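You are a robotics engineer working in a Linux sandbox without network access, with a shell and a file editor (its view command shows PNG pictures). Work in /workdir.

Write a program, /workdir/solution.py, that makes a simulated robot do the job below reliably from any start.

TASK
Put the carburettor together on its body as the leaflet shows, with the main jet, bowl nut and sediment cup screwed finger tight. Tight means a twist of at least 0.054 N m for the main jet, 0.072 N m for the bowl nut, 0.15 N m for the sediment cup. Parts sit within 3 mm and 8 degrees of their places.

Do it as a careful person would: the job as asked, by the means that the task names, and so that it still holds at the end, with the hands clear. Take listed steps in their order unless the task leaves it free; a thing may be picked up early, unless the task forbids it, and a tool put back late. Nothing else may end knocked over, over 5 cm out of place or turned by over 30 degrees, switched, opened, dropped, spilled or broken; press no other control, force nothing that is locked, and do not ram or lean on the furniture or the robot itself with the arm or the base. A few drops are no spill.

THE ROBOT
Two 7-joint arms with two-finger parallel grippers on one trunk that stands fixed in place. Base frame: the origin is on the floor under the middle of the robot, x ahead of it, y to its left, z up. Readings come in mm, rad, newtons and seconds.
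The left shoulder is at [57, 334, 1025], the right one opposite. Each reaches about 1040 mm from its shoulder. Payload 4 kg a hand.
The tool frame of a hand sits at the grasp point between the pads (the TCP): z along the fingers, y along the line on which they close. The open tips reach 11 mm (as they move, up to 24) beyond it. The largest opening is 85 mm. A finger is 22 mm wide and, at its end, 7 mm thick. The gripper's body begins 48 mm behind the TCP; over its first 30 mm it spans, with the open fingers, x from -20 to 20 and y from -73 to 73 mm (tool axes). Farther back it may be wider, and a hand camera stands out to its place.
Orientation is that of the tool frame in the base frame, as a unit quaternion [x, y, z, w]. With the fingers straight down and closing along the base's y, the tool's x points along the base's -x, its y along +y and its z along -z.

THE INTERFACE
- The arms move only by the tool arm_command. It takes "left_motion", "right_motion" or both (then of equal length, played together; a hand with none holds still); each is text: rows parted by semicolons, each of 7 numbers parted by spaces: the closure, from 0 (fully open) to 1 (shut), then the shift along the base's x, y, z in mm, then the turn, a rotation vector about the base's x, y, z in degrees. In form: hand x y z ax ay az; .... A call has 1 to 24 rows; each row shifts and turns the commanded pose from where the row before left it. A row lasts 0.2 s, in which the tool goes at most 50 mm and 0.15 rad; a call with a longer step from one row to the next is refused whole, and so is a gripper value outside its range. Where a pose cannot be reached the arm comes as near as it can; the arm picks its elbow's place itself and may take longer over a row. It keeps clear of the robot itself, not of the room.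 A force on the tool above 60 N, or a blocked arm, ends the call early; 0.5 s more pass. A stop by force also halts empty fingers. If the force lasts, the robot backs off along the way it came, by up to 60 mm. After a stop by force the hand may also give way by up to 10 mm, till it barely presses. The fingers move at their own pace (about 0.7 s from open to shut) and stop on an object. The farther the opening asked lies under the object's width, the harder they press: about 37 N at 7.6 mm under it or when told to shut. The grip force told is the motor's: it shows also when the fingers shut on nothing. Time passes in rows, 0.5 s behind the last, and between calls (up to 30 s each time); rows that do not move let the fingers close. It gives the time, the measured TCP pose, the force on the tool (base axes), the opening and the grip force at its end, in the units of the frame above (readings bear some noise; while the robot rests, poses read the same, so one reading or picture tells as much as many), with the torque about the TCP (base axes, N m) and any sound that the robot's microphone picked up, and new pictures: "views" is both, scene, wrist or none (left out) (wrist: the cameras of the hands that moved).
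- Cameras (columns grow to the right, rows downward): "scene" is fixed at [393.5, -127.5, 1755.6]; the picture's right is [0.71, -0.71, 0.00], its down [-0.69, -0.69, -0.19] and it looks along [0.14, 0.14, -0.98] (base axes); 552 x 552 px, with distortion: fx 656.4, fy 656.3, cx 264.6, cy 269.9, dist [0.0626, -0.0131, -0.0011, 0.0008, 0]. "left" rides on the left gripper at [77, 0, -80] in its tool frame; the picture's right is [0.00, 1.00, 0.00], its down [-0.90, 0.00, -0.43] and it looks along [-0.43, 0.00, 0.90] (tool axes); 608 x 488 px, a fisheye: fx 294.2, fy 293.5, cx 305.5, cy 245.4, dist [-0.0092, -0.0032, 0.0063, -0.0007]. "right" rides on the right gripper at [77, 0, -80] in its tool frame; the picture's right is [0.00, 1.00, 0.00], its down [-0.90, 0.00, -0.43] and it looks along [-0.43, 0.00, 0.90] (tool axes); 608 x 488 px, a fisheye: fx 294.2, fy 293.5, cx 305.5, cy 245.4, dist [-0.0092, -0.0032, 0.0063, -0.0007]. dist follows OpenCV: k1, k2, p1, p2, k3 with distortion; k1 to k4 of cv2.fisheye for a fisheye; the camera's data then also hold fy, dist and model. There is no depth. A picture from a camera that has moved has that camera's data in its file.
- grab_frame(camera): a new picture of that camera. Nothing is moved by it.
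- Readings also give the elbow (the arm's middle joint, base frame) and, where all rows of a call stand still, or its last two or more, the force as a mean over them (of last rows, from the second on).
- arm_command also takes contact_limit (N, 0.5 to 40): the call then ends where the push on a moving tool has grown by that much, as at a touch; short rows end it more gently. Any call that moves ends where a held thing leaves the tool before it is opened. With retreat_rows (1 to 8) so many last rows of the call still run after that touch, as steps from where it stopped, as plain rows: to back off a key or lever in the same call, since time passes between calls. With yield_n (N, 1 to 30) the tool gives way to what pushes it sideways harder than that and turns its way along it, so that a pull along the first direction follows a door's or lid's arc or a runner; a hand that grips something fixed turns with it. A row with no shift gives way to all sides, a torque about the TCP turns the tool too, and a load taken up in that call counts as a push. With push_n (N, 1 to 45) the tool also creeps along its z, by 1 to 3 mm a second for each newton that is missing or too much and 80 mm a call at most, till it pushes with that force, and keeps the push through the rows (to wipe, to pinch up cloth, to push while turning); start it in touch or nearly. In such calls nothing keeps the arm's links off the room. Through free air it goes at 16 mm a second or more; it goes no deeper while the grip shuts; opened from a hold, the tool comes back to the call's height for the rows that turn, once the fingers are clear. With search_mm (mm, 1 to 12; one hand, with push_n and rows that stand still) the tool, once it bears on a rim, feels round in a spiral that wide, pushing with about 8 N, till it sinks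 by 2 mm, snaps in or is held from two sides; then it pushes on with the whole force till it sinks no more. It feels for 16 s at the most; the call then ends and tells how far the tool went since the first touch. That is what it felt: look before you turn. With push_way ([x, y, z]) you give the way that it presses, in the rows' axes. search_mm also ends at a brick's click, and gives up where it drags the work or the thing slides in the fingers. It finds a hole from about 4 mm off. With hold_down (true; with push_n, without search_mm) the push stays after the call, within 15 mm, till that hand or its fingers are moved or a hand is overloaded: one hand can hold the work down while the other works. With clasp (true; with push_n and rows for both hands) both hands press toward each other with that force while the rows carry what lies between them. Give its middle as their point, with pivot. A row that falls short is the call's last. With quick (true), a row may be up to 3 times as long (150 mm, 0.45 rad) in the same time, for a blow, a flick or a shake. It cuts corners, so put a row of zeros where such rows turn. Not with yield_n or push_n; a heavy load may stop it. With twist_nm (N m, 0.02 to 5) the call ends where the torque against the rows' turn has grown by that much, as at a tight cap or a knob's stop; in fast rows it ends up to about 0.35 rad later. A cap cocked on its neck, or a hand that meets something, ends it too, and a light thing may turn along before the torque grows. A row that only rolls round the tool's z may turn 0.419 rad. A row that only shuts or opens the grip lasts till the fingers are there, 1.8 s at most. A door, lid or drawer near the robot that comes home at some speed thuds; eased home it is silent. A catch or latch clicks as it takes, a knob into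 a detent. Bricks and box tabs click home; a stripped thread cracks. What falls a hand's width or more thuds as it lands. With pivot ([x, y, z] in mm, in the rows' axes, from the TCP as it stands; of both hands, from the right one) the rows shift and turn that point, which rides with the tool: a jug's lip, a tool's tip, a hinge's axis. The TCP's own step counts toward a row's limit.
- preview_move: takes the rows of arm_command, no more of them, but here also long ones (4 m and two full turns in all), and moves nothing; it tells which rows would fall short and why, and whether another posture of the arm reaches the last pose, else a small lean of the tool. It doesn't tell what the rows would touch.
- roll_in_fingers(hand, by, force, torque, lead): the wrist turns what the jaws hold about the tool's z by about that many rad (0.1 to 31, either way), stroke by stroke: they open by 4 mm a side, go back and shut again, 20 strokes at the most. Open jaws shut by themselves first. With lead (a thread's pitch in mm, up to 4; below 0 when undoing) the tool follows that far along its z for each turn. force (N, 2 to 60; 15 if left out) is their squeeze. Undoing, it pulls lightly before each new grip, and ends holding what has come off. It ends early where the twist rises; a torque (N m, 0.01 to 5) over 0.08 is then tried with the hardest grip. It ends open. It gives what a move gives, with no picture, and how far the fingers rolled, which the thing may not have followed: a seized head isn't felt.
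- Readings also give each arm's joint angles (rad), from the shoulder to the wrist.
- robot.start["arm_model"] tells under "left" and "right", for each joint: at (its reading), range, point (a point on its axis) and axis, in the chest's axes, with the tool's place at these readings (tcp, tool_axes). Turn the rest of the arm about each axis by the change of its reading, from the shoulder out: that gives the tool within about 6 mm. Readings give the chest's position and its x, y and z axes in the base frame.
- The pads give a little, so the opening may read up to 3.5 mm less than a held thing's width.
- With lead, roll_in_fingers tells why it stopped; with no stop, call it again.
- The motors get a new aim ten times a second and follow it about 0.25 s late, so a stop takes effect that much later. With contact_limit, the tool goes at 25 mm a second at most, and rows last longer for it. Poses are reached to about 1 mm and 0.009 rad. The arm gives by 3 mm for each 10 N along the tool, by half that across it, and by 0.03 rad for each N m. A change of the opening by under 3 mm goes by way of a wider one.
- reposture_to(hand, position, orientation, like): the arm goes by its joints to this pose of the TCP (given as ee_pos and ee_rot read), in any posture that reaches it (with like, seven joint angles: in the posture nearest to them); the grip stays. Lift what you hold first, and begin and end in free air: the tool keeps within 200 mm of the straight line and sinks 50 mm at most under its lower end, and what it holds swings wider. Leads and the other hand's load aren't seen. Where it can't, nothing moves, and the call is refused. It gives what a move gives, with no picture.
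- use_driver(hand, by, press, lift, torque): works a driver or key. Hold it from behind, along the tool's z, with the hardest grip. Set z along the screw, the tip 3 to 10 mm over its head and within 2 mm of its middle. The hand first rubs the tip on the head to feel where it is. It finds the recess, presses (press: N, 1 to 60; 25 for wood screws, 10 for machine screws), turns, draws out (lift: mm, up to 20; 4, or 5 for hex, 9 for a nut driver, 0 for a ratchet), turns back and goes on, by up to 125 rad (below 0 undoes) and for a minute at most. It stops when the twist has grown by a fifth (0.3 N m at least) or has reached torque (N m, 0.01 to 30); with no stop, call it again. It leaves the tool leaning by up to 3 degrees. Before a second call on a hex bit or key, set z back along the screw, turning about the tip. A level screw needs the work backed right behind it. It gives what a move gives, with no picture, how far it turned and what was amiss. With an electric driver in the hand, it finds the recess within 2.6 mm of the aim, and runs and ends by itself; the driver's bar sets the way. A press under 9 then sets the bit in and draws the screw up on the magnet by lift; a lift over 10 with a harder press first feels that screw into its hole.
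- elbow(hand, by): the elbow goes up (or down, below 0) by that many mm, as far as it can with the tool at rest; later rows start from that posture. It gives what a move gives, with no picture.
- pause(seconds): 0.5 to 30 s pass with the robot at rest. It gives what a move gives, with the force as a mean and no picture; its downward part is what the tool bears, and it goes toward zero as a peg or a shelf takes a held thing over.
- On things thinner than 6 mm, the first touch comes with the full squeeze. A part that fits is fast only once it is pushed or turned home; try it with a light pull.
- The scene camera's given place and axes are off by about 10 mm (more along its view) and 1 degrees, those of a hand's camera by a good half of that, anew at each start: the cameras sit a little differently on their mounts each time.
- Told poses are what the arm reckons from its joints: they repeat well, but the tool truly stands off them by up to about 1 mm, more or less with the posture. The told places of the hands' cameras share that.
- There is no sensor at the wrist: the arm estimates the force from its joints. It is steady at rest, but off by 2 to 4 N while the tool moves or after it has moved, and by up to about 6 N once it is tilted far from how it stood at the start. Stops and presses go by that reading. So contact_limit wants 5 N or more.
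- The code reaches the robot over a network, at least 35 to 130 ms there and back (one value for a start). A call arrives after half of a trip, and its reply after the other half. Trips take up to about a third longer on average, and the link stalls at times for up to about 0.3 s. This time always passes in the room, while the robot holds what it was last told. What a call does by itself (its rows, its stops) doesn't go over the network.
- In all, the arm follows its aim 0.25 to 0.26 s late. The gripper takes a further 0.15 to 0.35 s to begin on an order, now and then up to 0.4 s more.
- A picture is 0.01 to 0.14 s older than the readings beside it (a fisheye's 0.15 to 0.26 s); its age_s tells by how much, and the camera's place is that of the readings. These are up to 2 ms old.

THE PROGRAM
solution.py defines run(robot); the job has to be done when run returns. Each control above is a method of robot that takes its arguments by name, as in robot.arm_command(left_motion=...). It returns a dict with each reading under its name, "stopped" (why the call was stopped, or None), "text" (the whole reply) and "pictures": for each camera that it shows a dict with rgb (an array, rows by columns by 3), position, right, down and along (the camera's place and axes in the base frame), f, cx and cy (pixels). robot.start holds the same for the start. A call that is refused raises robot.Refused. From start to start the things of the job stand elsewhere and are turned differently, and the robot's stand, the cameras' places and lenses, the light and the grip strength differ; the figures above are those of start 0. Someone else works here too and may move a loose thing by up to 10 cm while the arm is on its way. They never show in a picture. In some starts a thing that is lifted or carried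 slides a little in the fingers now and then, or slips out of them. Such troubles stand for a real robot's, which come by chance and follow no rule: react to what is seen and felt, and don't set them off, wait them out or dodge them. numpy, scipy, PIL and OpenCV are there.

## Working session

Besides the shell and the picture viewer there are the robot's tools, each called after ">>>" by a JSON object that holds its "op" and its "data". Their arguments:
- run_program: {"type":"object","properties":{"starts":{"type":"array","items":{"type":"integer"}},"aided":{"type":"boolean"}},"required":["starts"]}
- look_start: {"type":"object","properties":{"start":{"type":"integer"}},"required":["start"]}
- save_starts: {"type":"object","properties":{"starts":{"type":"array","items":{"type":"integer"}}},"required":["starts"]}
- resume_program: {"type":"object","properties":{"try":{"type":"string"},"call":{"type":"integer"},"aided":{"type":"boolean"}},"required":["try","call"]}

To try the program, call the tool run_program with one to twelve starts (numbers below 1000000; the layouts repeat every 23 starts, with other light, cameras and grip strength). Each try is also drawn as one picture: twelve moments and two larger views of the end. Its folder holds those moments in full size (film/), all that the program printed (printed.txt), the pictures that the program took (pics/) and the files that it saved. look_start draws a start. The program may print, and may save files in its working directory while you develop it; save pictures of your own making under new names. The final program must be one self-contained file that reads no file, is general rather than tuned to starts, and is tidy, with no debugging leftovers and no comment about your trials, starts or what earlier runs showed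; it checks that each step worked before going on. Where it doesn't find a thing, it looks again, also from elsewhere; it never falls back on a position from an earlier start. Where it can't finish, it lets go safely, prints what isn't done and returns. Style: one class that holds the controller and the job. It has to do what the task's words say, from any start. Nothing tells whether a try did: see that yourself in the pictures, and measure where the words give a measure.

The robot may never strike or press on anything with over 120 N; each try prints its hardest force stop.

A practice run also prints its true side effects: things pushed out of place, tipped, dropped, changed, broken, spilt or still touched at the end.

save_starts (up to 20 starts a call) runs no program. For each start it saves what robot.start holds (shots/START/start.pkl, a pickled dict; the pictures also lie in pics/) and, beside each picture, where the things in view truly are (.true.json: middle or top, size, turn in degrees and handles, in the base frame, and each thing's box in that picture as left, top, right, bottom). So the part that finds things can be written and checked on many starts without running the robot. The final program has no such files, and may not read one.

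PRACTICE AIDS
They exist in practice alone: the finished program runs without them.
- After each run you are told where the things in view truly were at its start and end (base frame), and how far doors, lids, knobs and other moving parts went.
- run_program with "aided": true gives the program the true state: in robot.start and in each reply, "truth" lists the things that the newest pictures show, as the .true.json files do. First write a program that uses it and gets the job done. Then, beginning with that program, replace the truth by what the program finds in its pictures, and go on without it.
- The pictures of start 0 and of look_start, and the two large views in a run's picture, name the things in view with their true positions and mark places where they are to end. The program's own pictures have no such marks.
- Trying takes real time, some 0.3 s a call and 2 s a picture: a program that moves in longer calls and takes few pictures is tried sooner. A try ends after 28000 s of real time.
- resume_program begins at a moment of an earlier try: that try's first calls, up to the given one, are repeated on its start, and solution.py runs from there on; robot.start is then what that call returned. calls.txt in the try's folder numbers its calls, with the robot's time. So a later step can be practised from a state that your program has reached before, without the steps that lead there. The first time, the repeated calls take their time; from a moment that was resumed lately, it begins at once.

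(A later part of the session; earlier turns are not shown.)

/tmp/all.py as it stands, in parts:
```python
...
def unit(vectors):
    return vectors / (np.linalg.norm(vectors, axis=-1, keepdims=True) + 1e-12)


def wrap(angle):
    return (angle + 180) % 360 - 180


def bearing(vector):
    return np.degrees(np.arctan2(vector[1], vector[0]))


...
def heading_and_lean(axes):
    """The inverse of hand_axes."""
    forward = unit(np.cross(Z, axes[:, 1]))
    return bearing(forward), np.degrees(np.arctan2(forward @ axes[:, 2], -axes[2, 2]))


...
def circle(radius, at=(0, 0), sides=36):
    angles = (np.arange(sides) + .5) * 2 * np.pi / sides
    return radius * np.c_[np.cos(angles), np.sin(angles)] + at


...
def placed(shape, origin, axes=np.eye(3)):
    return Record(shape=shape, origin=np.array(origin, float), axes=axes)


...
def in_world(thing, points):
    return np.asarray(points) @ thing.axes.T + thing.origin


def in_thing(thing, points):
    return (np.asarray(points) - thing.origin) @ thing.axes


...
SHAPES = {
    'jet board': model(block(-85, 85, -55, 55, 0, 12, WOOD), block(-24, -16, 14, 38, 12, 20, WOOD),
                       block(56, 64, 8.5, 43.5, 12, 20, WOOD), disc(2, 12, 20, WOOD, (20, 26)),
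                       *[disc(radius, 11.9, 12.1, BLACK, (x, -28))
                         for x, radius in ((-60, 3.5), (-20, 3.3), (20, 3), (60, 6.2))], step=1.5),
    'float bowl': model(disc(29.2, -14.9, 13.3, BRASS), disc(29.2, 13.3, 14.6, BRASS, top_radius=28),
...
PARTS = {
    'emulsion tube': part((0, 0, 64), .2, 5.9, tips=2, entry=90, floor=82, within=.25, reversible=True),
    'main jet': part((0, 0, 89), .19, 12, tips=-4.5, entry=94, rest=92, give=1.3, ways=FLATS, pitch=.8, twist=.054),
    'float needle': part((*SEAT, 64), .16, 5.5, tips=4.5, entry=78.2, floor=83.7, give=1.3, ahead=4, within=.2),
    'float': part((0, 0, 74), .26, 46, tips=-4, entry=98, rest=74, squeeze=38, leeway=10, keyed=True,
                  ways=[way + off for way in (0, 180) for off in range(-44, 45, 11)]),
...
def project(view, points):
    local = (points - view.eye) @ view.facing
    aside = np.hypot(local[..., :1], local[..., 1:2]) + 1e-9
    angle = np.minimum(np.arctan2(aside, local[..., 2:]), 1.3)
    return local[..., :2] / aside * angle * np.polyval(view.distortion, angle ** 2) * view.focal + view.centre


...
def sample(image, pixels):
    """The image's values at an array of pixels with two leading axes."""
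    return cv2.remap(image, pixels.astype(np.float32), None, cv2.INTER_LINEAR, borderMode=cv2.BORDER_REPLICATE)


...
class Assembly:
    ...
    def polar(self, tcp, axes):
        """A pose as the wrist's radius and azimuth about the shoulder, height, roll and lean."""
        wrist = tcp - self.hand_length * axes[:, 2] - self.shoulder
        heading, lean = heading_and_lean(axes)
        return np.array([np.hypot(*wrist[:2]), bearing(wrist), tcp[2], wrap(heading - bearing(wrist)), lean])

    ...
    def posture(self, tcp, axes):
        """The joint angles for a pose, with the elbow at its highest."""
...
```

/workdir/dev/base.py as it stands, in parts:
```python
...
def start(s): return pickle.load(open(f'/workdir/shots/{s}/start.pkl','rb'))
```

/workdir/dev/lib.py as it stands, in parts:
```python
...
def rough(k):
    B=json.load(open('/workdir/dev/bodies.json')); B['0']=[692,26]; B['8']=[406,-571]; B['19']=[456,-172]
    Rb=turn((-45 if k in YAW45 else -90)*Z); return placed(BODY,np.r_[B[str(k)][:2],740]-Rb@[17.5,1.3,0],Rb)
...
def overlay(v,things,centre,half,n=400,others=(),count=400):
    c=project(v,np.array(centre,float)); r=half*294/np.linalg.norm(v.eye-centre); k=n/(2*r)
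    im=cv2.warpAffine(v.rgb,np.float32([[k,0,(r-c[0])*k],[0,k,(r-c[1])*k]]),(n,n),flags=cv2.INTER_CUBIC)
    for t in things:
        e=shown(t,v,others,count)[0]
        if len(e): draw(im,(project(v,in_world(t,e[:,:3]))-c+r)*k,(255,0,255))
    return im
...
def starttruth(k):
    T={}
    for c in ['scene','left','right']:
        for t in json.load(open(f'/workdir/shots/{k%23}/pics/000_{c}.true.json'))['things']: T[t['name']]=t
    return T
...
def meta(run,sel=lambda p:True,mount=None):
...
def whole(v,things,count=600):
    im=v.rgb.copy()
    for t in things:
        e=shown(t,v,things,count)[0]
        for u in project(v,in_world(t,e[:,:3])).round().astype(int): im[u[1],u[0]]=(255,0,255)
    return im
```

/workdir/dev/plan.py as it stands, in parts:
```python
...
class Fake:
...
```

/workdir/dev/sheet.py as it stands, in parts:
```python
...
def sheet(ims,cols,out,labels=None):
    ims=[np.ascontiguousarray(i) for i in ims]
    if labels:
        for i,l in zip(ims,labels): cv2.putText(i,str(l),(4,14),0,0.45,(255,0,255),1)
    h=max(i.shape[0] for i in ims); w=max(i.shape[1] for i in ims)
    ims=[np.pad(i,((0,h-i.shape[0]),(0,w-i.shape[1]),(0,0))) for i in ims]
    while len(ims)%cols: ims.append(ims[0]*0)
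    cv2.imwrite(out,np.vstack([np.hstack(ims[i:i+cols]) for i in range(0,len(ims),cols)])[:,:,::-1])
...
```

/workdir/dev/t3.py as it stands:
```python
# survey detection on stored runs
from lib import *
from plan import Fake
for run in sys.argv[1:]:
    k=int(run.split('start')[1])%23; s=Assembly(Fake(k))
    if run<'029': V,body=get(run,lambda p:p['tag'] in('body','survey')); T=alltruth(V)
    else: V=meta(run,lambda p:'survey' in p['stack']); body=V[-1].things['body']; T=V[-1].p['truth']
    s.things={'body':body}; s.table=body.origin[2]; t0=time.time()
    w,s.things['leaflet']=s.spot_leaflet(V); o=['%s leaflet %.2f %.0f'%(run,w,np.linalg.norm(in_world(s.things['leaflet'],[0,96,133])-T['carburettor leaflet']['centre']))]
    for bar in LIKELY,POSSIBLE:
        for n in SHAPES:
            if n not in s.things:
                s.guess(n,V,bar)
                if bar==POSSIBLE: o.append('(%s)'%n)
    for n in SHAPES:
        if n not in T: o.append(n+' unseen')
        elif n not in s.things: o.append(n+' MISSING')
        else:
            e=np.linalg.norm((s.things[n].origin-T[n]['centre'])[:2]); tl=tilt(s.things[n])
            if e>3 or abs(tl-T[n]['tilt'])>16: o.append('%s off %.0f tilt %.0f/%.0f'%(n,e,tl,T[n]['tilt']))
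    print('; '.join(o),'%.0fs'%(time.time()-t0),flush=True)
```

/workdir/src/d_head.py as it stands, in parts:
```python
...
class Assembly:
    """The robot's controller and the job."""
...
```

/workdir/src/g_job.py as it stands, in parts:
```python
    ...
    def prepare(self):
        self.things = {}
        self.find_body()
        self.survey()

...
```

```bash
cd /workdir; free -m | head -2; cat /sys/fs/cgroup/memory.max /sys/fs/cgroup/memory.peak 2>/dev/null; cat /sys/fs/cgroup/memory.events 2>/dev/null; ls runs/033_start3; grep -n "float needle" runs/033_start19/log.txt | grep "= fit" | head -12 | cut -c1-150; cd dev; /usr/bin/time -f %MkB python3 t3.py 033_start5
```

```text
               total        used        free      shared  buff/cache   available
Mem:            3984         309        3729          13         137        3674
calls.txt
ck_survey.pkl
film
film.png
log.txt
meta.pkl
pics
printed.txt
solution.py
102:= fit 0.14 float needle at [572.19  -4.07 749.75] tilt 0 | err [-0.8  0.9 -0.3] true tilt 0
103:= fit 0.16 float needle at [ 430.04 -182.7   749.76] tilt 0 | err [-143.  -177.7   -0.2] true tilt 0
104:= fit 0.10 float needle at [ 569.96 -301.73  749.75] tilt 0 | err [  -3.  -296.7   -0.2] true tilt 0
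105:= fit 0.10 float needle at [ 567.71 -267.82  742.44] tilt 90 | err [  -5.3 -262.8   -7.6] true tilt 0
106:= fit 0.11 float needle at [ 398.9  -226.91  749.75] tilt 0 | err [-174.1 -221.9   -0.2] true tilt 0
107:= fit 0.20 float needle at [ 299.03 -132.65  749.75] tilt 0 | err [-274.  -127.6   -0.2] true tilt 0
108:= fit 0.12 float needle at [ 451.91 -424.59  749.76] tilt 0 | err [-121.1 -419.6   -0.2] true tilt 0
109:= fit 0.17 float needle at [ 317.54 -206.51  742.44] tilt 90 | err [-255.5 -201.5   -7.6] true tilt 0
234:= fit 0.24 float needle at [ 298.73 -128.28  749.76] tilt 0 | err [-274.3 -123.3   -0.2] true tilt 0
254:= fit 0.25 float needle at [ 298.63 -124.1   749.75] tilt 0 | err [-274.4 -119.1   -0.2] true tilt 0
275:= fit 0.25 float needle at [ 298.68 -120.05  749.76] tilt 0 | err [-274.3 -115.    -0.2] true tilt 0
295:= fit 0.24 float needle at [ 298.63 -115.9   749.75] tilt 0 | err [-274.4 -110.9   -0.3] true tilt 0bash: /usr/bin/time: No such file or directory
```

```bash
cd /workdir/dev; cat > t1.py <<'E'
from lib import *
ims=[]
for run in '033_start5','033_start19':
    V=meta(run,lambda p:p['n']<50); T=V[-1].p['truth']
    n='main jet' if '5' in run else 'float needle'
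    c=np.array(starttruth(int(run[9:]))[n]['centre'],float)
    for v in (V[-5:][2:]):
        im=v.rgb.copy(); u=project(v,c).round().astype(int); cv2.circle(im,tuple(map(int,u)),14,(255,0,255),1)
        if n in V[-1].things: cv2.circle(im,tuple(map(int,project(v,V[-1].things[n].origin).round())),10,(0,255,0),1)
        ims.append(im)
sheet(ims,3,'/workdir/v/a.png')
E
python3 t1.py
```

```text
(no output)
```

View /workdir/v/a.png

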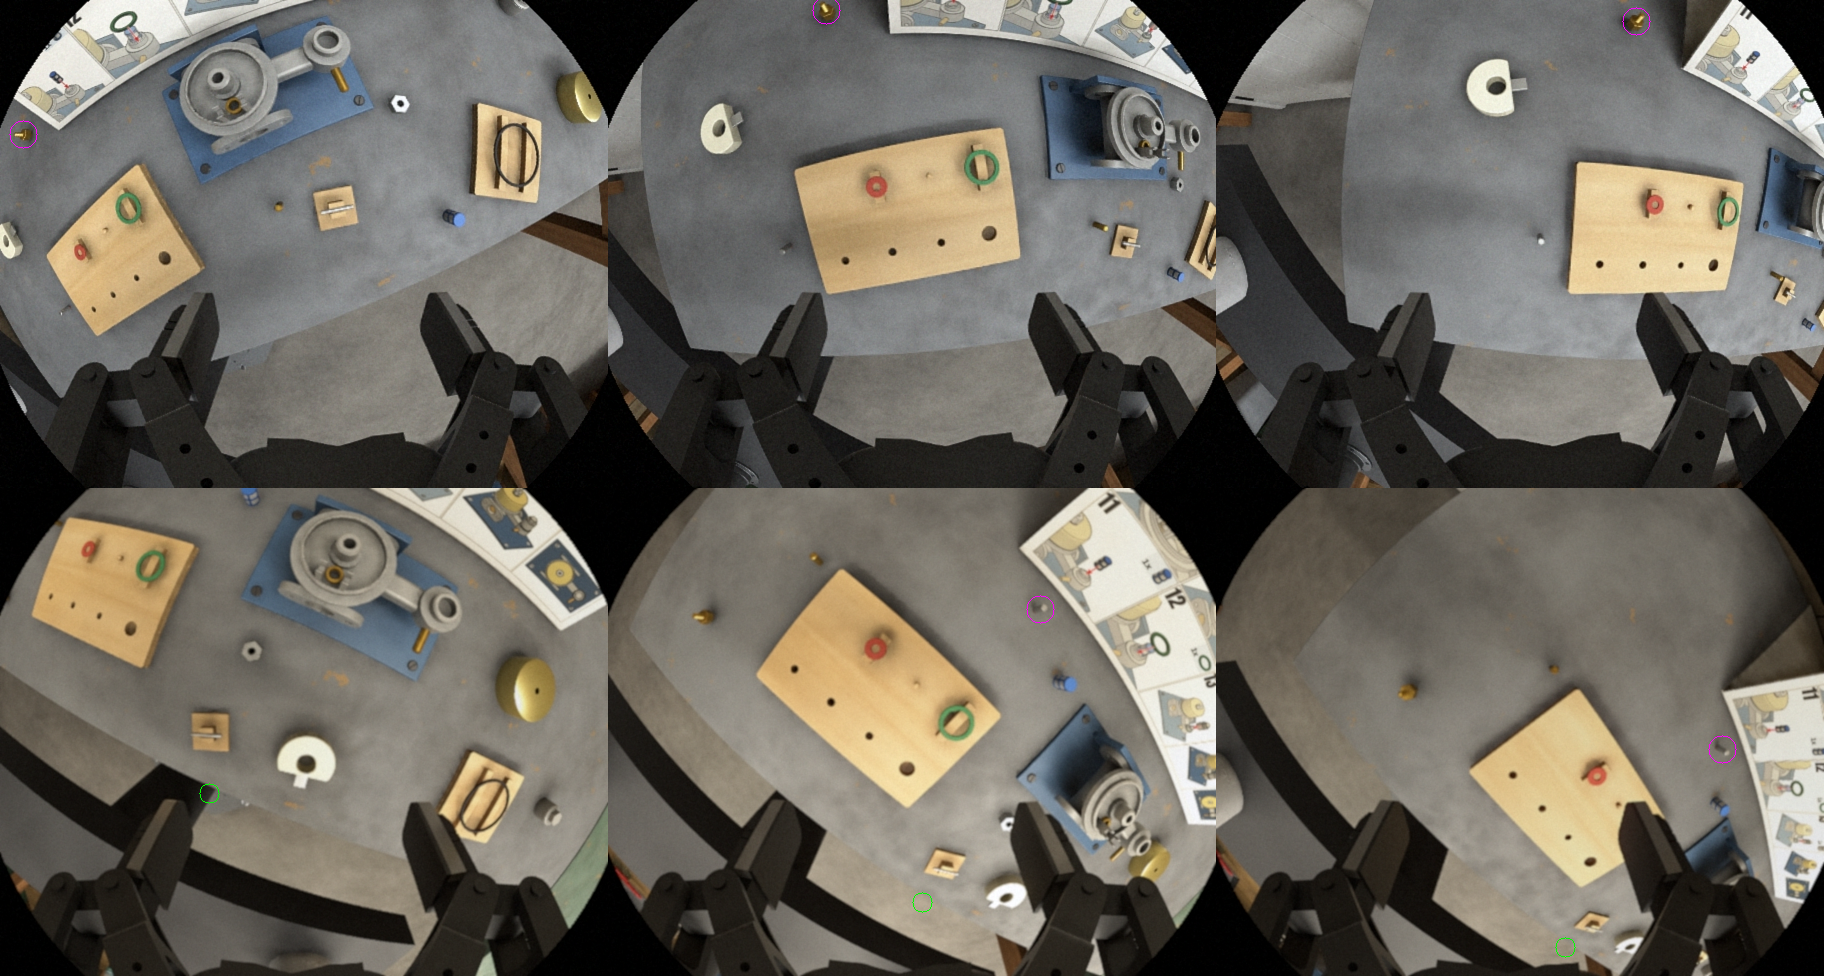

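```bash
cd /workdir; grep "= fit" runs/033_start5/log.txt | grep "main jet" | awk '$3>0.13' | cut -c1-130 | head -24; grep "spot_leaflet" runs/033_start5/log.txt; cd dev; cat > t1.py <<'E'
from lib import *
ims=[]
V=meta('033_start6',lambda p:'seated' in p['stack'] and p['part']=='emulsion tube')[:3]+meta('033_start8',lambda p:'seated' in p['stack'] and p['part']=='emulsion tube')[:1]
for v in V:
    b=v.things['body']; t=placed(SHAPES['emulsion tube'],in_world(b,[0,0,64]),b.axes)
    im=overlay(v,[],in_world(b,[0,0,77]),14,400); ims.append(im); print(np.round(heading_and_lean(v.p['R'])),np.degrees(np.arccos(unit(v.eye-in_world(b,[0,0,77]))[2])),sample(v.colours,project(v,in_world(t,[[[0,0,10]]]))))
V=meta('033_start5',lambda p:p['part']=='main jet' and 'pick' in p['stack'])[:4]
ims+=[cv2.resize(whole(v,[v.things['main jet'],v.things['leaflet']],900)[:,60:548],(400,400)) for v in V]
sheet(ims,4,'/workdir/v/a.png')
E
python3 t1.py
```

```text
= fit 0.15 main jet at [ 718.45 -372.17  754.06] tilt 0 | err [ 122.5 -586.2    0.1] true tilt 0
= fit 0.14 main jet at [894.16 -99.45 754.06] tilt 0 | err [ 298.2 -313.4    0.1] true tilt 0
= fit 0.16 main jet at [880.88 -84.6  754.06] tilt 0 | err [ 284.9 -298.6    0.1] true tilt 0
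= fit 0.16 main jet at [ 821.21 -470.87  754.06] tilt 0 | err [ 225.2 -684.9    0.1] true tilt 0
= fit 0.23 main jet at [883.64 -84.31 754.06] tilt 0 | err [ 287.6 -298.3    0.1] true tilt 0
= fit 0.22 main jet at [885.15 -81.89 754.06] tilt 0 | err [ 289.1 -295.9    0.1] true tilt 0
= fit 0.25 main jet at [886.04 -81.79 754.06] tilt 0 | err [ 290.  -295.8    0.1] true tilt 0
= fit 0.22 main jet at [889.73 -76.52 754.06] tilt 0 | err [ 293.7 -290.5    0.1] true tilt 0
= fit 0.16 main jet at [904.03 -91.92 754.06] tilt 0 | err [ 308.  -305.9    0.1] true tilt 0
= fit 0.20 main jet at [900.75 -89.45 754.06] tilt 0 | err [ 304.7 -303.5    0.1] true tilt 0
= fit 0.21 main jet at [905.94 -86.04 754.06] tilt 0 | err [ 309.9 -300.     0.1] true tilt 0
= fit 0.17 main jet at [910.49 -79.04 754.06] tilt 0 | err [ 314.5 -293.     0.1] true tilt 0
= fit 0.15 main jet at [910.82 -79.14 754.06] tilt 0 | err [ 314.8 -293.1    0.1] true tilt 0
= fit 0.21 main jet at [910.39 -81.57 754.06] tilt 0 | err [ 314.4 -295.6    0.1] true tilt 0
= fit 0.21 main jet at [910.38 -80.64 754.06] tilt 0 | err [ 314.4 -294.6    0.1] true tilt 0
= fit 0.18 main jet at [909.61 -80.41 754.06] tilt 0 | err [ 313.6 -294.4    0.1] true tilt 0
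= fit 0.22 main jet at [910.31 -78.99 754.06] tilt 0 | err [ 314.3 -293.     0.1] true tilt 0
= spot_leaflet 0.43 [833.59  54.98 873.  ] true [821.0, 61.0, 873.0]
= spot_leaflet 0.37 [762.86 128.94 873.07] true [821.0, 61.0, 873.0]
[12. 20.] 8.640131505749485 [[[ 0.31 -1.1  -1.6 ]]]
[162.  30.] 2.2013235232122 [[[ 0.01 -0.31  0.53]]]
[102.  30.] 2.6004992483487506 [[[ 0.01 -0.27  0.6 ]]]
[-33.  20.] 7.545856013182962 [[[ 0.21 -0.72  0.11]]]
```

View /workdir/v/a.png

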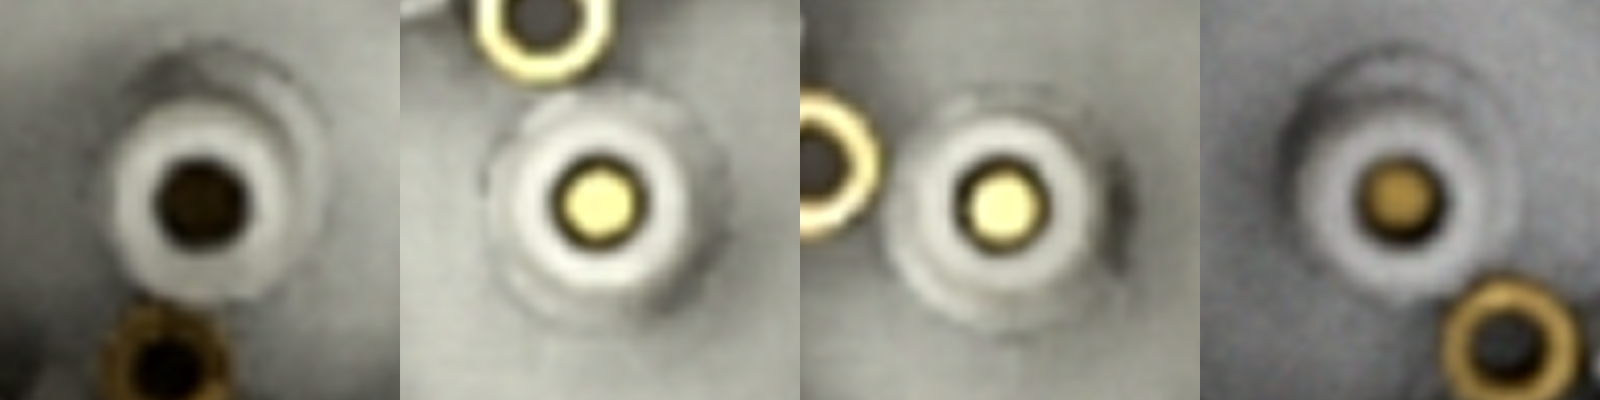

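```bash
cd /workdir/dev; grep -h "spot_leaflet" ../runs/03[0-3]*/log.txt | tr -d '[],' | awk '{printf "%s %.0f | ", $3, sqrt(($4-$8)^2+($5-$9)^2); if(NR%8==0) print ""}'; echo; cat > t1.py <<'E'
from lib import *
V=meta('033_start5',lambda p:p['n']<50); T=V[-1].p['truth']; L=V[-1].things['leaflet']
ims=[whole(v,[L,V[-1].things['body']],900) for v in V[:2]+V[-5:-1]]
sheet(ims,3,'/workdir/v/a.png')
P=[]
for k in range(23):
    b=rough(k); T=starttruth(k)
    if 'carburettor leaflet' in T: print(k,in_thing(b,T['carburettor leaflet']['centre'])[:2].round(),round(wrap(T['carburettor leaflet']['yaw']-bearing(b.axes[:,0]))),end='; ')
    P+=[in_thing(b,t['centre'])[:2] for n,t in T.items() if n in PARTS]
P=np.array(P); print(); print(P.min(0),P.max(0))
H=np.histogram2d(P[:,1],P[:,0],[np.arange(-200,251,50),np.arange(-400,451,50)])[0]; print(H[::-1].astype(int))
E
python3 t1.py
```

```text
0.49 10 | 0.48 1 | 0.45 7 | 0.46 5 | 0.51 10 | 0.52 1 | 0.49 15 | 0.42 0 | 
0.50 8 | 0.48 2 | 0.42 8 | 0.44 0 | 0.50 11 | 0.48 2 | 0.41 16 | 0.46 2 | 
0.50 13 | 0.50 1 | 0.51 6 | 0.52 1 | 0.42 5 | 0.52 2 | 0.45 4 | 0.43 1 | 
0.59 837 | 0.52 1 | 0.60 6 | 0.47 1 | 0.58 10 | 0.49 2 | 0.43 14 | 0.37 89 | 
0.45 10 | 0.46 1 | 0.41 6 | 0.49 2 | 
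0 [ 15. 193.] 1; 2 [ 16. 187.] 0; 4 [ 16. 189.] 0; 5 [ 33. 161.] -4; 6 [ 48. 179.] 3; 7 [-61. 169.] -3; 8 [ 17. 189.] 0; 9 [-63. 169.] 0; 11 [-31. 195.] 0; 12 [ 66. 179.] 3; 15 [ 37. 163.] 3; 16 [ 16. 189.] 0; 18 [  5. 180.] 0; 19 [ 17. 240.] -1; 20 [129. 181.] 0; 21 [ 15. 190.] 0; 22 [-101.  184.] 2; 
[-398.28 -189.2 ] [373.5  193.28]
[[ 0  0  0  0  0  0  0  0  0  0  0  0  0  0  0  0  0]
 [ 0  0  0  1  0  0  0  0  0  0  0  0  0  0  0  0  0]
 [ 0  2  3  1  0  1  0  0  0  0  0  0  0  1  2  0  0]
 [ 0  0  5  3  2  1  1  2  0  2  0  2  1  1  0  1  0]
 [ 0  3  1  6  7  6  5  0  0  0  3  1  4  2  2  0  0]
 [ 1  2  2 15  6 12  4  2  0  1  0  4  2  1  4  0  0]
 [ 1  3  1  2  2  3  9  6  8  2  2  3  5  5  4  0  0]
 [ 0  1  2  3  1  8  6  9  7  8  7  5  2  0  1  0  0]
 [ 1  1  3  3  7  4  4  3  2  1  2  0  0  1  0  0  0]]
```

View /workdir/v/a.png

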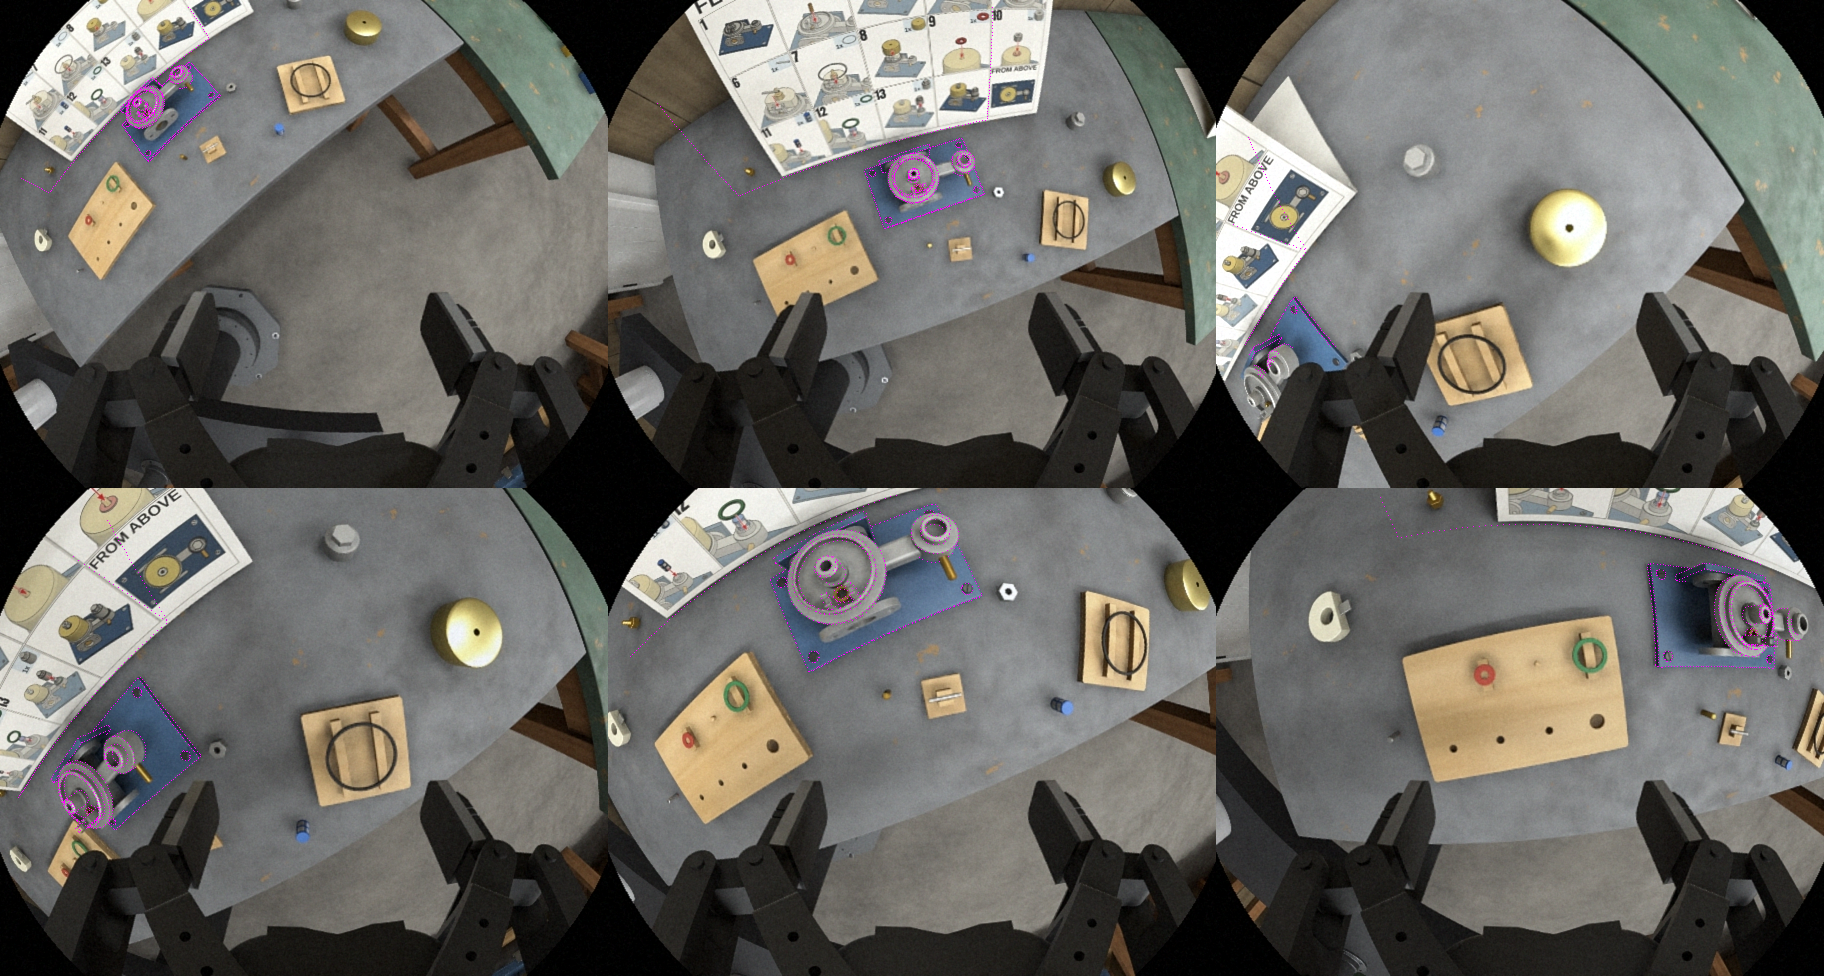

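```bash
cd /workdir/dev; cat > t1.py <<'E'
from lib import *
ims=[]
for run in ['033_start%d'%k for k in(1,5,6,8,10,11,15,17,19)]+['032_start0','032_start9','032_start16']:
    V=meta(run,lambda p:p['n']<52); b=V[-1].things['body']; v=[v for v in V if 'find_body' in v.p['stack']][-1]
    xs,ys=np.meshgrid(np.arange(-600,620,2.),np.arange(400,-320,-2.)); P=in_world(b,np.dstack([xs,ys,0*xs]))
    im=sample(v.rgb,project(v,P)).copy()
    for x in range(-500,601,100): cv2.line(im,((x+600)//2,0),((x+600)//2,360),(255,0,255) if x else (255,255,0),1)
    for y in -200,0,200: cv2.line(im,(0,(400-y)//2),(610,(400-y)//2),(255,0,255),1)
    cv2.putText(im,run[9:],(5,20),0,.7,(0,255,0),2); ims.append(im)
sheet(ims,3,'/workdir/v/a.png')
E
python3 t1.py
```

```text
Traceback (most recent call last):
  File "/workdir/dev/t1.py", line 4, in <module>
    V=meta(run,lambda p:p['n']<52); b=V[-1].things['body']; v=[v for v in V if 'find_body' in v.p['stack']][-1]
                                                              ~~~~~~~~~~~~~~~~~~~~~~~~~~~~~~~~~~~~~~~~~~~~~^^^^
IndexError: list index out of range
```

```bash
cd /workdir/dev; sed -i "s/if 'find_body' in v.p\['stack'\]/if 'survey' not in v.p['stack'] and v.n<20/" t1.py; python3 t1.py && echo ok
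```

```text
ok
```

View /workdir/v/a.png

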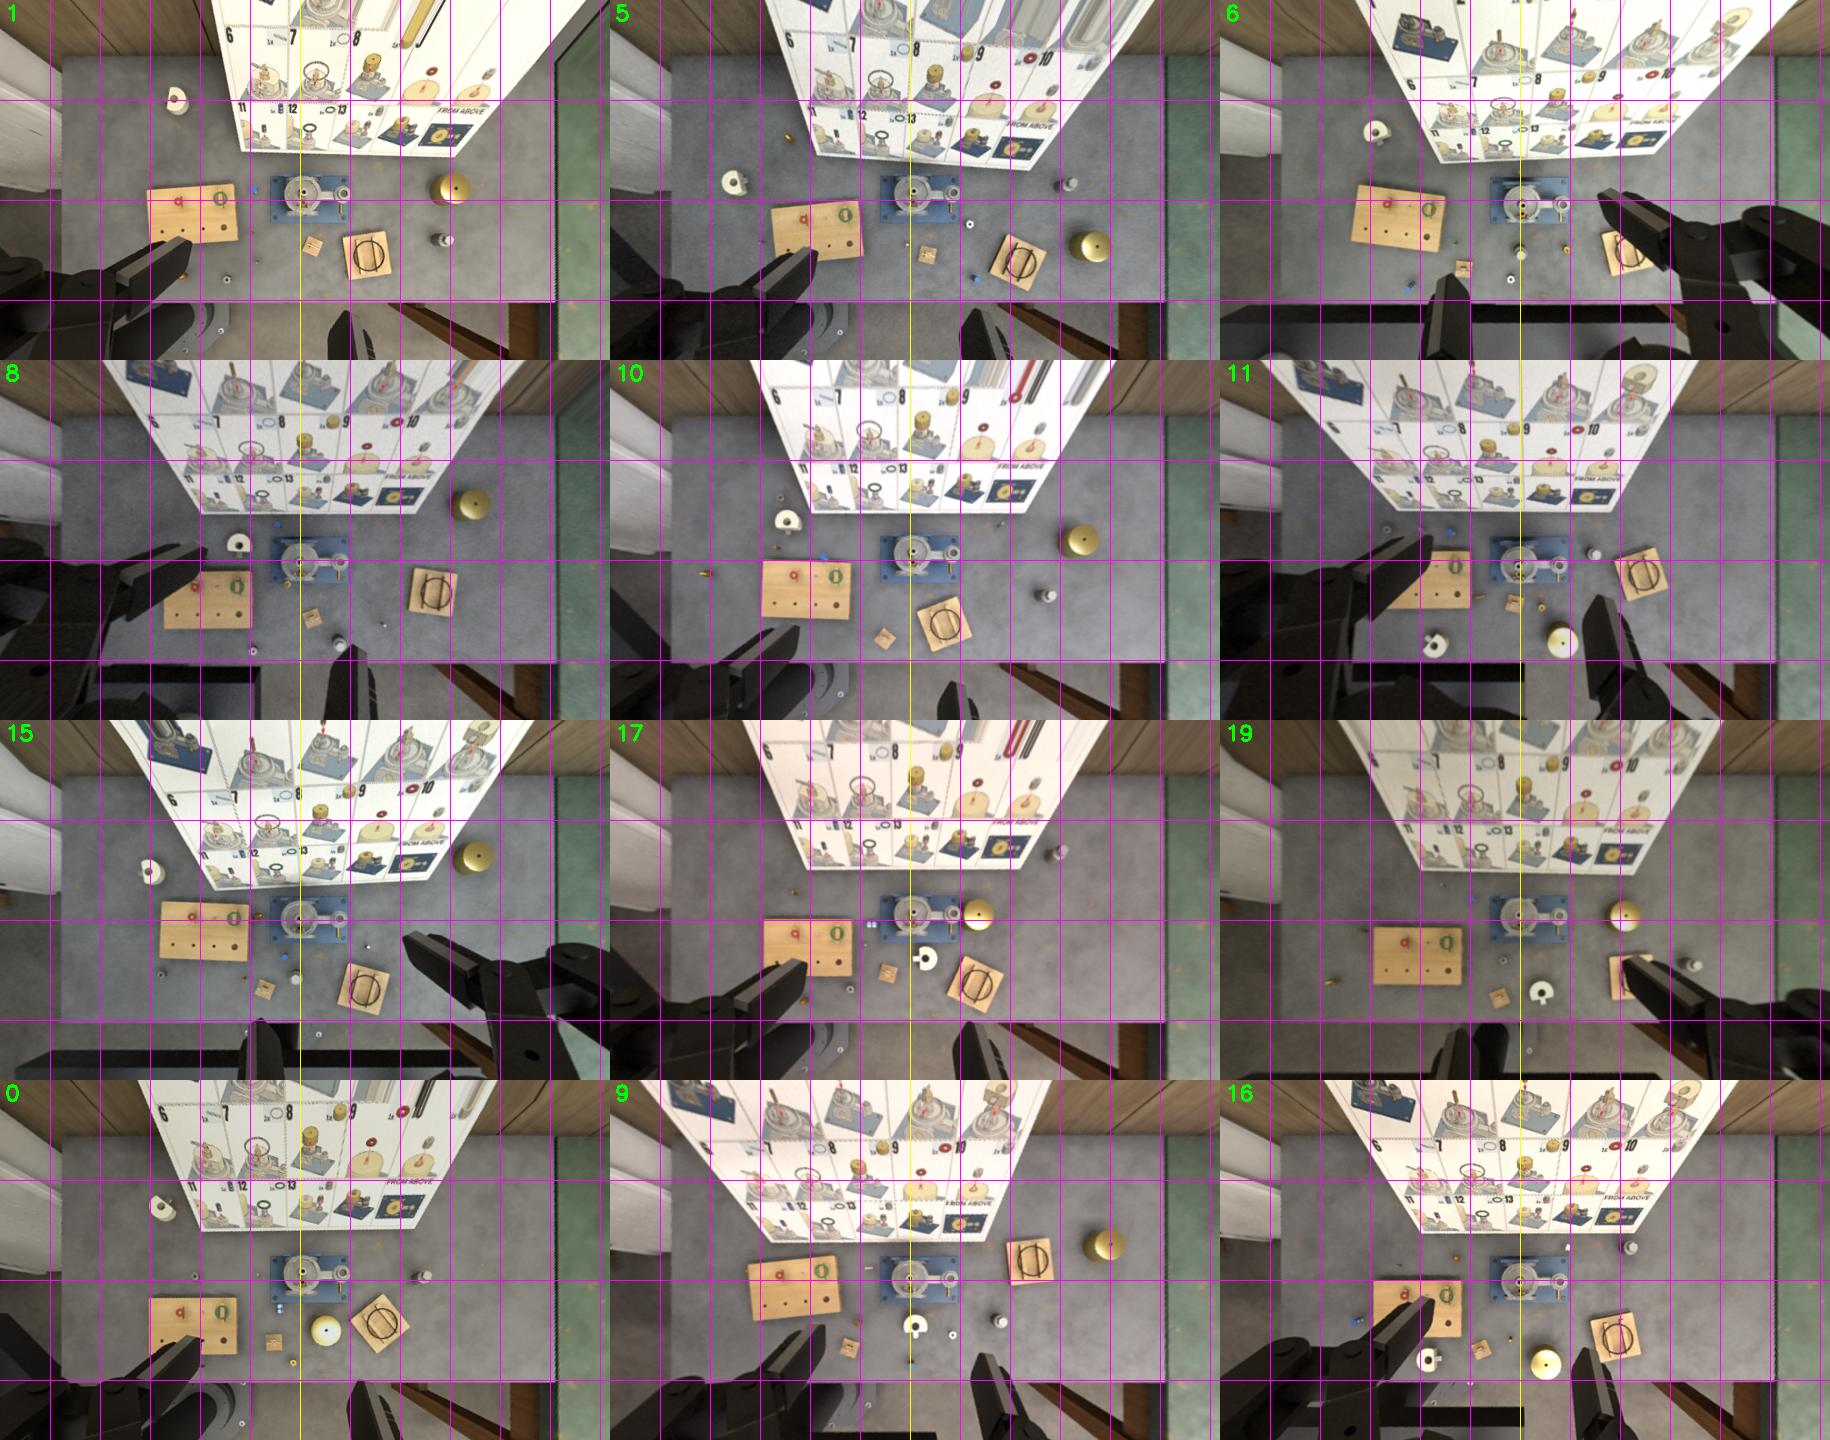

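```bash
cd /workdir; cat > dev/lg.sh <<'E'
#!/bin/bash
# lg.sh run from to : compact log between call numbers
awk -v a=$2 -v b=$3 '/^   #/{n=substr($1,2)+0} n>=a&&n<=b' /workdir/runs/$1/log.txt | grep -v "pause 1\|^> look_over\|^> locate" | sed -E 's/ +/ /g; s/\[ /[/g; s/ \]/]/g; s/arm_c //; s/ Tz -?[0-9.]+//; s/stopped in row ([0-9]+) \(right hand\): (.{0,28}).*/STOP\1 \2/; s/emulsion //g; s/float needle/needle/g' | { if [ -n "$4" ]; then grep -v "^ #[0-9]* [0-9]* [0-9]* \[.*[0-9] *$"; else cat; fi; } | cut -c1-150
E
chmod +x dev/lg.sh; dev/lg.sh 033_start17 66 200 q
```

```text
= see_grip [0.38 0. 26.86] [-0.1 -0.] merit 0.26 tube at [553.5 161.44 773.34] tilt 0 | err [-0.5 -0.6 -0.7] true tilt 1
> insert tube
 #70 137 14 [679.3 -36.3 883.7] [44.8 0.2] F [-2.4 1.1 0.4] g 0.0 17.6 heard: thud | STOP14 the held thing left the tool
tube: it slipped out of the fingers
> recover
> seated tube
SEAT tube -0.60 stuck -1.00 None | true (array([-71.6 , 23.74, -60.46]), 90)
SEAT tube -0.58 stuck -1.00 None | true (array([-71.6 , 23.74, -60.46]), 90)
 #80 151 elbow 1 [685.1 -70.2 880.4] [100.6 29.6] F [-2.6 0.9 1.9] g 4.0 0.0 
SEAT tube -0.56 stuck -1.00 None | true (array([-71.6 , 23.74, -60.46]), 90)
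= fit -0.22 tube at [683.21 -31.57 802.38] tilt 90 | err [38.2 -63.6 59.4] true tilt 90
= fit 0.03 tube at [709.47 -59.45 808.42] tilt 90 | err [64.5 -91.4 65.4] true tilt 90
= fit -0.20 tube at [717.08 -81.38 748.39] tilt 90 | err [72.1 -113.4 5.4] true tilt 90
= fit 0.06 tube at [709.2 -76.39 748.39] tilt 90 | err [64.2 -108.4 5.4] true tilt 90
= fit 0.35 tube at [645.39 32.03 742.34] tilt 90 | err [0.4 0. -0.7] true tilt 90
= fit 0.35 tube at [645.38 32.04 742.34] tilt 90 | err [0.4 0. -0.7] true tilt 90
= fit 0.04 tube at [838.61 -95.17 742.34] tilt 90 | err [193.6 -127.2 -0.7] true tilt 90
= fit -0.00 tube at [804.33 -70.82 742.34] tilt 90 | err [159.3 -102.8 -0.7] true tilt 90
= fit 0.06 tube at [768.56 -419.61 749.26] tilt 0 | err [123.6 -451.6 6.3] true tilt 90
= fit 0.17 tube at [733.05 -375.75 742.34] tilt 90 | err [88. -407.7 -0.7] true tilt 90
= fit 0.19 tube at [788.78 -104.41 770.68] tilt 90 | err [143.8 -136.4 27.7] true tilt 90
= fit 0.03 tube at [575.71 57.33 761.31] tilt 0 | err [-69.3 25.3 18.3] true tilt 90
= fit 0.32 tube at [645.74 31.9 742.35] tilt 90 | err [0.7 -0.1 -0.6] true tilt 90
= choose_grasp tube cost 62 direct False (array([-7.17, 0. , 25.79]), array([-180., -35.]))
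= choose_grasp tube cost 140 direct False (array([5. , -0. , 22.18]), array([-0., 92.]))
> pick tube
 #105 230 8 cl [634.3 44.9 762.9] [-50.7 55.] F [-1.8 0.8 0.6] g 16.8 0.1 
= see_grip [-6.86 0.01 26.] [-32.9 -0.1] merit 0.18 tube at [644.96 31.54 766.66] tilt 90 | err [-0. -0.5 -1.3] true tilt 89
> set_down
 #112 241 24 [383.9 272.3 829.8] [19.6 0.2] F [-1.1 -0.4 0.8] g 0.0 17.2 STOP18 the held thing left the tool
tube: it slipped out of the fingers
> recover
= fit 0.33 tube at [372.91 275.02 742.34] tilt 90 | err [-0.1 0. -0.7] true tilt 90
= choose_grasp tube cost 60 direct False (array([-7.75, -0. , 25.96]), array([-180., -25.]))
= choose_grasp tube cost 71 direct False (array([-0.08, -0. , 25.86]), array([-0., 70.]))
> pick tube
 #122 258 23 [172.8 345.2 788.5] [27.7 -0.1] F [-2.7 0.2 1.3] g 60.5 0.0 right hand out of reach, approached as far as the arm can: row 12 (row 12: th
 #124 261 10 [189.7 339.7 787.1] [23.7 6.] F [-2.7 0.6 0.7] g 16.8 0.0 right hand out of reach, approached as far as the arm can: row 2 (row 2: the ar
tube: it has been moved
> recover
= fit 0.34 tube at [372.99 274.62 742.34] tilt 90 | err [-0. -0.4 -0.7] true tilt 90
= choose_grasp tube cost 71 direct False (array([-0.08, -0. , 25.86]), array([-0., 70.]))
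= choose_grasp tube cost 62 direct False (array([-7.19, -0. , 25.79]), array([-180., -35.]))
> pick tube
 #136 280 19 [359.1 404.3 788.2] [18.3 39.9] F [-2.3 0.8 1.2] g 59.6 0.0 right hand out of reach, approached as far as the arm can: row 14 (row 14: th
 #138 282 7 [358.9 404.6 787.3] [18.5 39.9] F [-2.1 0.9 2.2] g 16.4 0.1 right hand out of reach, approached as far as the arm can: row 1 (row 1: the a
 #141 289 24 cl [359.6 402.6 787.5] [18. 39.9] F [-1.7 1.3 1.8] g 16.4 0.0 
 #142 294 24 cl [359.6 402.6 787.5] [18. 39.9] F [-1.4 1.2 2.8] g 16.4 0.1 
 #143 298 17 cl [359.6 402.6 787.5] [18. 39.9] F [-1.3 2.3 2.5] g 16.4 0.1 
tube: the fingers met something
> recover
 #145 300 5 [359.6 402.6 787.5] [18. 39.9] F [-1.1 2.5 2.1] g 20.4 0.1 right hand out of reach, approached as far as the arm can: row 1 (row 1: the ar
= fit 0.33 tube at [372.71 274.77 742.34] tilt 90 | err [-0.3 -0.2 -0.7] true tilt 90
= choose_grasp tube cost 71 direct False (array([-0.09, -0. , 25.86]), array([-0., 70.]))
= choose_grasp tube cost 71 direct False (array([-0.09, -0. , 25.86]), array([0., 70.]))
> pick tube
 #158 322 7 cl [381.3 272.5 766.7] [-15.1 -20.] F [-1.8 1.2 2.] g 16.4 0.0 
tube: it slipped out of the fingers
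> recover
= fit 0.34 tube at [378.81 271.66 742.34] tilt 90 | err [-0.2 -0.3 -0.7] true tilt 90
= choose_grasp tube cost 72 direct False (array([2.31, 0. , 26.65]), array([0., 60.]))
= choose_grasp tube cost 71 direct False (array([-0.08, -0. , 25.86]), array([-0., 70.]))
> pick tube
 #178 351 7 cl [370.5 273.9 766.4] [160.2 -20.1] F [-2.6 0.4 1.7] g 16.4 0.1 
= see_grip [0.46 0. 25.42] [53.8 -0.1] merit 0.14 tube at [379.31 272.14 766.98] tilt 90 | err [1.3 0.1 -1.] true tilt 91
> set_down
 #186 362 24 [344.9 444.7 786.1] [30. 40.5] F [-1.9 2.1 1.6] g 6.1 19.6 right hand out of reach, approached as far as the arm can: row 20 (row 20: the
 #187 363 6 [345.2 444.4 785.7] [30.1 40.6] F [-1.8 1.5 0.7] g 6.1 20.0 right hand out of reach, approached as far as the arm can: row 1 (row 1: the a
 #188 371 24 cl [345.4 440.5 785.2] [29. 40.9] F [-1.2 1.3 1.3] g 6.1 19.7 
 #189 377 24 cl [345.4 440.5 785.3] [29. 40.9] F [-1. 1.6 1.2] g 6.1 19.8 
 #190 382 24 cl [345.4 440.5 785.3] [29. 40.9] F [-2.3 2.1 1.3] g 6.1 19.7 
 #191 388 24 cl [345.4 440.5 785.2] [29. 40.9] F [-1.6 2.5 1.1] g 6.1 20.0 
 #192 393 24 cl [345.4 440.5 785.3] [29. 40.9] F [-2. 1.9 1.2] g 6.1 19.9 
 #193 394 5 cl [345.4 440.5 785.2] [29. 40.9] F [-2.2 1.8 1.3] g 6.1 19.0 
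 #194 396 1 [345.4 440.5 785.3] [29. 40.9] F [-2.1 1.8 1.1] g 16.8 0.2 heard: thud, thud
 #195 396 5 [345.4 440.5 785.3] [29. 40.9] F [-2.3 2. 0.9] g 16.8 0.1 right hand out of reach, approached as far as the arm can: row 1 (row 1: the arm
```

```bash
cd /workdir; grep -h "out of reach" runs/033_start17/calls.txt | head -2 | cut -c1-600; grep -n "^122\|^ *122" runs/033_start17/calls.txt | cut -c1-300;  dev/lg.sh 033_start17 105 122 | grep "^ #"; grep -c "out of reach" runs/03[1-3]*/log.txt | tr '\n' ' '; cd dev; python3 - <<'E'
from lib import *
from plan import Fake
s=Assembly(Fake(17)); print(s.shoulder,s.links,s.hand_length, [np.degrees(r).round() for r in s.robot.start['arm_model']['right']['range']])
V=meta('033_start17',lambda p:100<p['n']<190)
for v in V: print(v.n,v.p['P'],s.polar(v.p['P'],v.p['R']).round(),np.degrees(s.posture(v.p['P'],v.p['R'])).round())
E
```

```text
122:122 258.1 s arm_command
 #105 230 8 cl [634.3 44.9 762.9] [-50.7 55.] F [-1.8 0.8 0.6] g 16.8 0.1 
 #106 231 1 [634.2 45. 763.] [-50.9 55.] F [-2. 0.3 0.2] g 6.1 20.0 
 #108 234 4 [634.1 45.2 768.9] [-50.7 55.1] F [0.3 -0.8 1.5] g 6.1 19.5 
 #109 235 3 [633.9 45.1 787.6] [-50.7 55.1] F [-1.1 0.8 1.6] g 6.1 19.8 
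 #112 241 24 [383.9 272.3 829.8] [19.6 0.2] F [-1.1 -0.4 0.8] g 0.0 17.2 STOP18 the held thing left the tool
 #113 242 1 [384.2 272.1 829.3] [19.6 0.2] F [-2.2 1.6 -0.3] g 4.0 0.1 
 #114 244 5 [384.1 271.9 859.2] [19.6 0.2] F [-1.2 0. 0.4] g 4.0 0.0 
 #115 245 1 [384.2 271.9 859.] [19.6 0.2] F [0.1 -0.3 0.5] g 60.5 0.1 
 #116 247 3 [377. 270.1 819.6] [17.2 0.2] F [0.2 0.6 1.1] g 60.5 0.1 
 #119 251 14 [378.2 270.4 819.1] [107.2 -0.1] F [-2.8 0.9 -0.2] g 60.5 0.1 
 #122 258 23 [172.8 345.2 788.5] [27.7 -0.1] F [-2.7 0.2 1.3] g 60.5 0.0 right hand out of reach, approached as far as the arm can: row 12 (row 12: th
runs/031_start2/log.txt:1 runs/031_start7/log.txt:0 runs/032_start0/log.txt:1 runs/032_start15/log.txt:0 runs/032_start16/log.txt:0 runs/032_start9/log.txt:0 runs/033_start1/log.txt:1 runs/033_start10/log.txt:1 runs/033_start11/log.txt:0 runs/033_start15/log.txt:0 runs/033_start17/log.txt:9 runs/033_start19/log.txt:0 runs/033_start3/log.txt:0 runs/033_start5/log.txt:0 runs/033_start6/log.txt:0 runs/033_start8/log.txt:0 [  59.7 -330.  1024.7] [420.77 314.4 ] 309.50008077543373 [array([-175.,  175.]), array([-126.,  126.]), array([-175.,  175.]), array([  2., 145.]), array([-175.,  175.]), array([-117.,  117.]), array([-175.,  175.])]
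104 [628.1  55.3 772.1] [ 723.   55.  772. -108.   55.] [  55.   88.    0.   17.   51.   95. -113.]
111 [634.   45.  787.2] [ 706.   54.  787. -105.   55.] [  54.   81.    0.   31.   52.   88. -117.]
118 [377.2 270.  819.8] [678.  62. 820. -45.   0.] [ 62.  63.   0.  43.   0.  74. -45.]
121 [378.3 270.6 819.6] [681.  62. 820.  45.  -0.] [62. 64.  0. 41. -0. 75. 45.]
126 [189.6 339.6 786.6] [674.  82. 787. -58.   6.] [ 82.  64.   0.  46.   7.  68. -60.]
132 [372.7 274.6 812.2] [682.  63. 812. -45.   0.] [ 63.  64.   0.  42.   0.  74. -45.]
135 [372.3 275.  812.2] [681.  63. 812.  45.   0.] [63. 64.  0. 42. -0. 74. 45.]
140 [358.9 404.6 787.4] [681.  81. 787. -62.  40.] [ 81.  71.   0.  45.  45.  53. -87.]
149 [372.3 274.7 811.8] [679.  63. 812. -45.   1.] [ 63.  64.   0.  43.   0.  73. -46.]
152 [373.1 274.5 812.3] [681.  63. 812.  44.  -0.] [63. 64.  0. 42.  0. 74. 44.]
157 [385.  270.9 778.4] [715.  53. 778. -68. -20.] [ 53.  75.   0.  27. -19.  86. -66.]
169 [372.4 274.5 819.5] [683.  63. 820. -46.  -0.] [ 63.  64.   0.  41.   0.  76. -46.]
172 [372.5 275.5 819.2] [682.  63. 819.  45.   0.] [63. 64.  0. 41. -0. 75. 45.]
177 [366.5 275.9 778.4] [676.  72. 778.  87. -20.] [72. 67.  0. 46. 21. 69. 79.]
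185 [371.5 275.  791. ] [676.  72. 791.  88. -20.] [72. 66.  0. 46. 21. 70. 81.]
```

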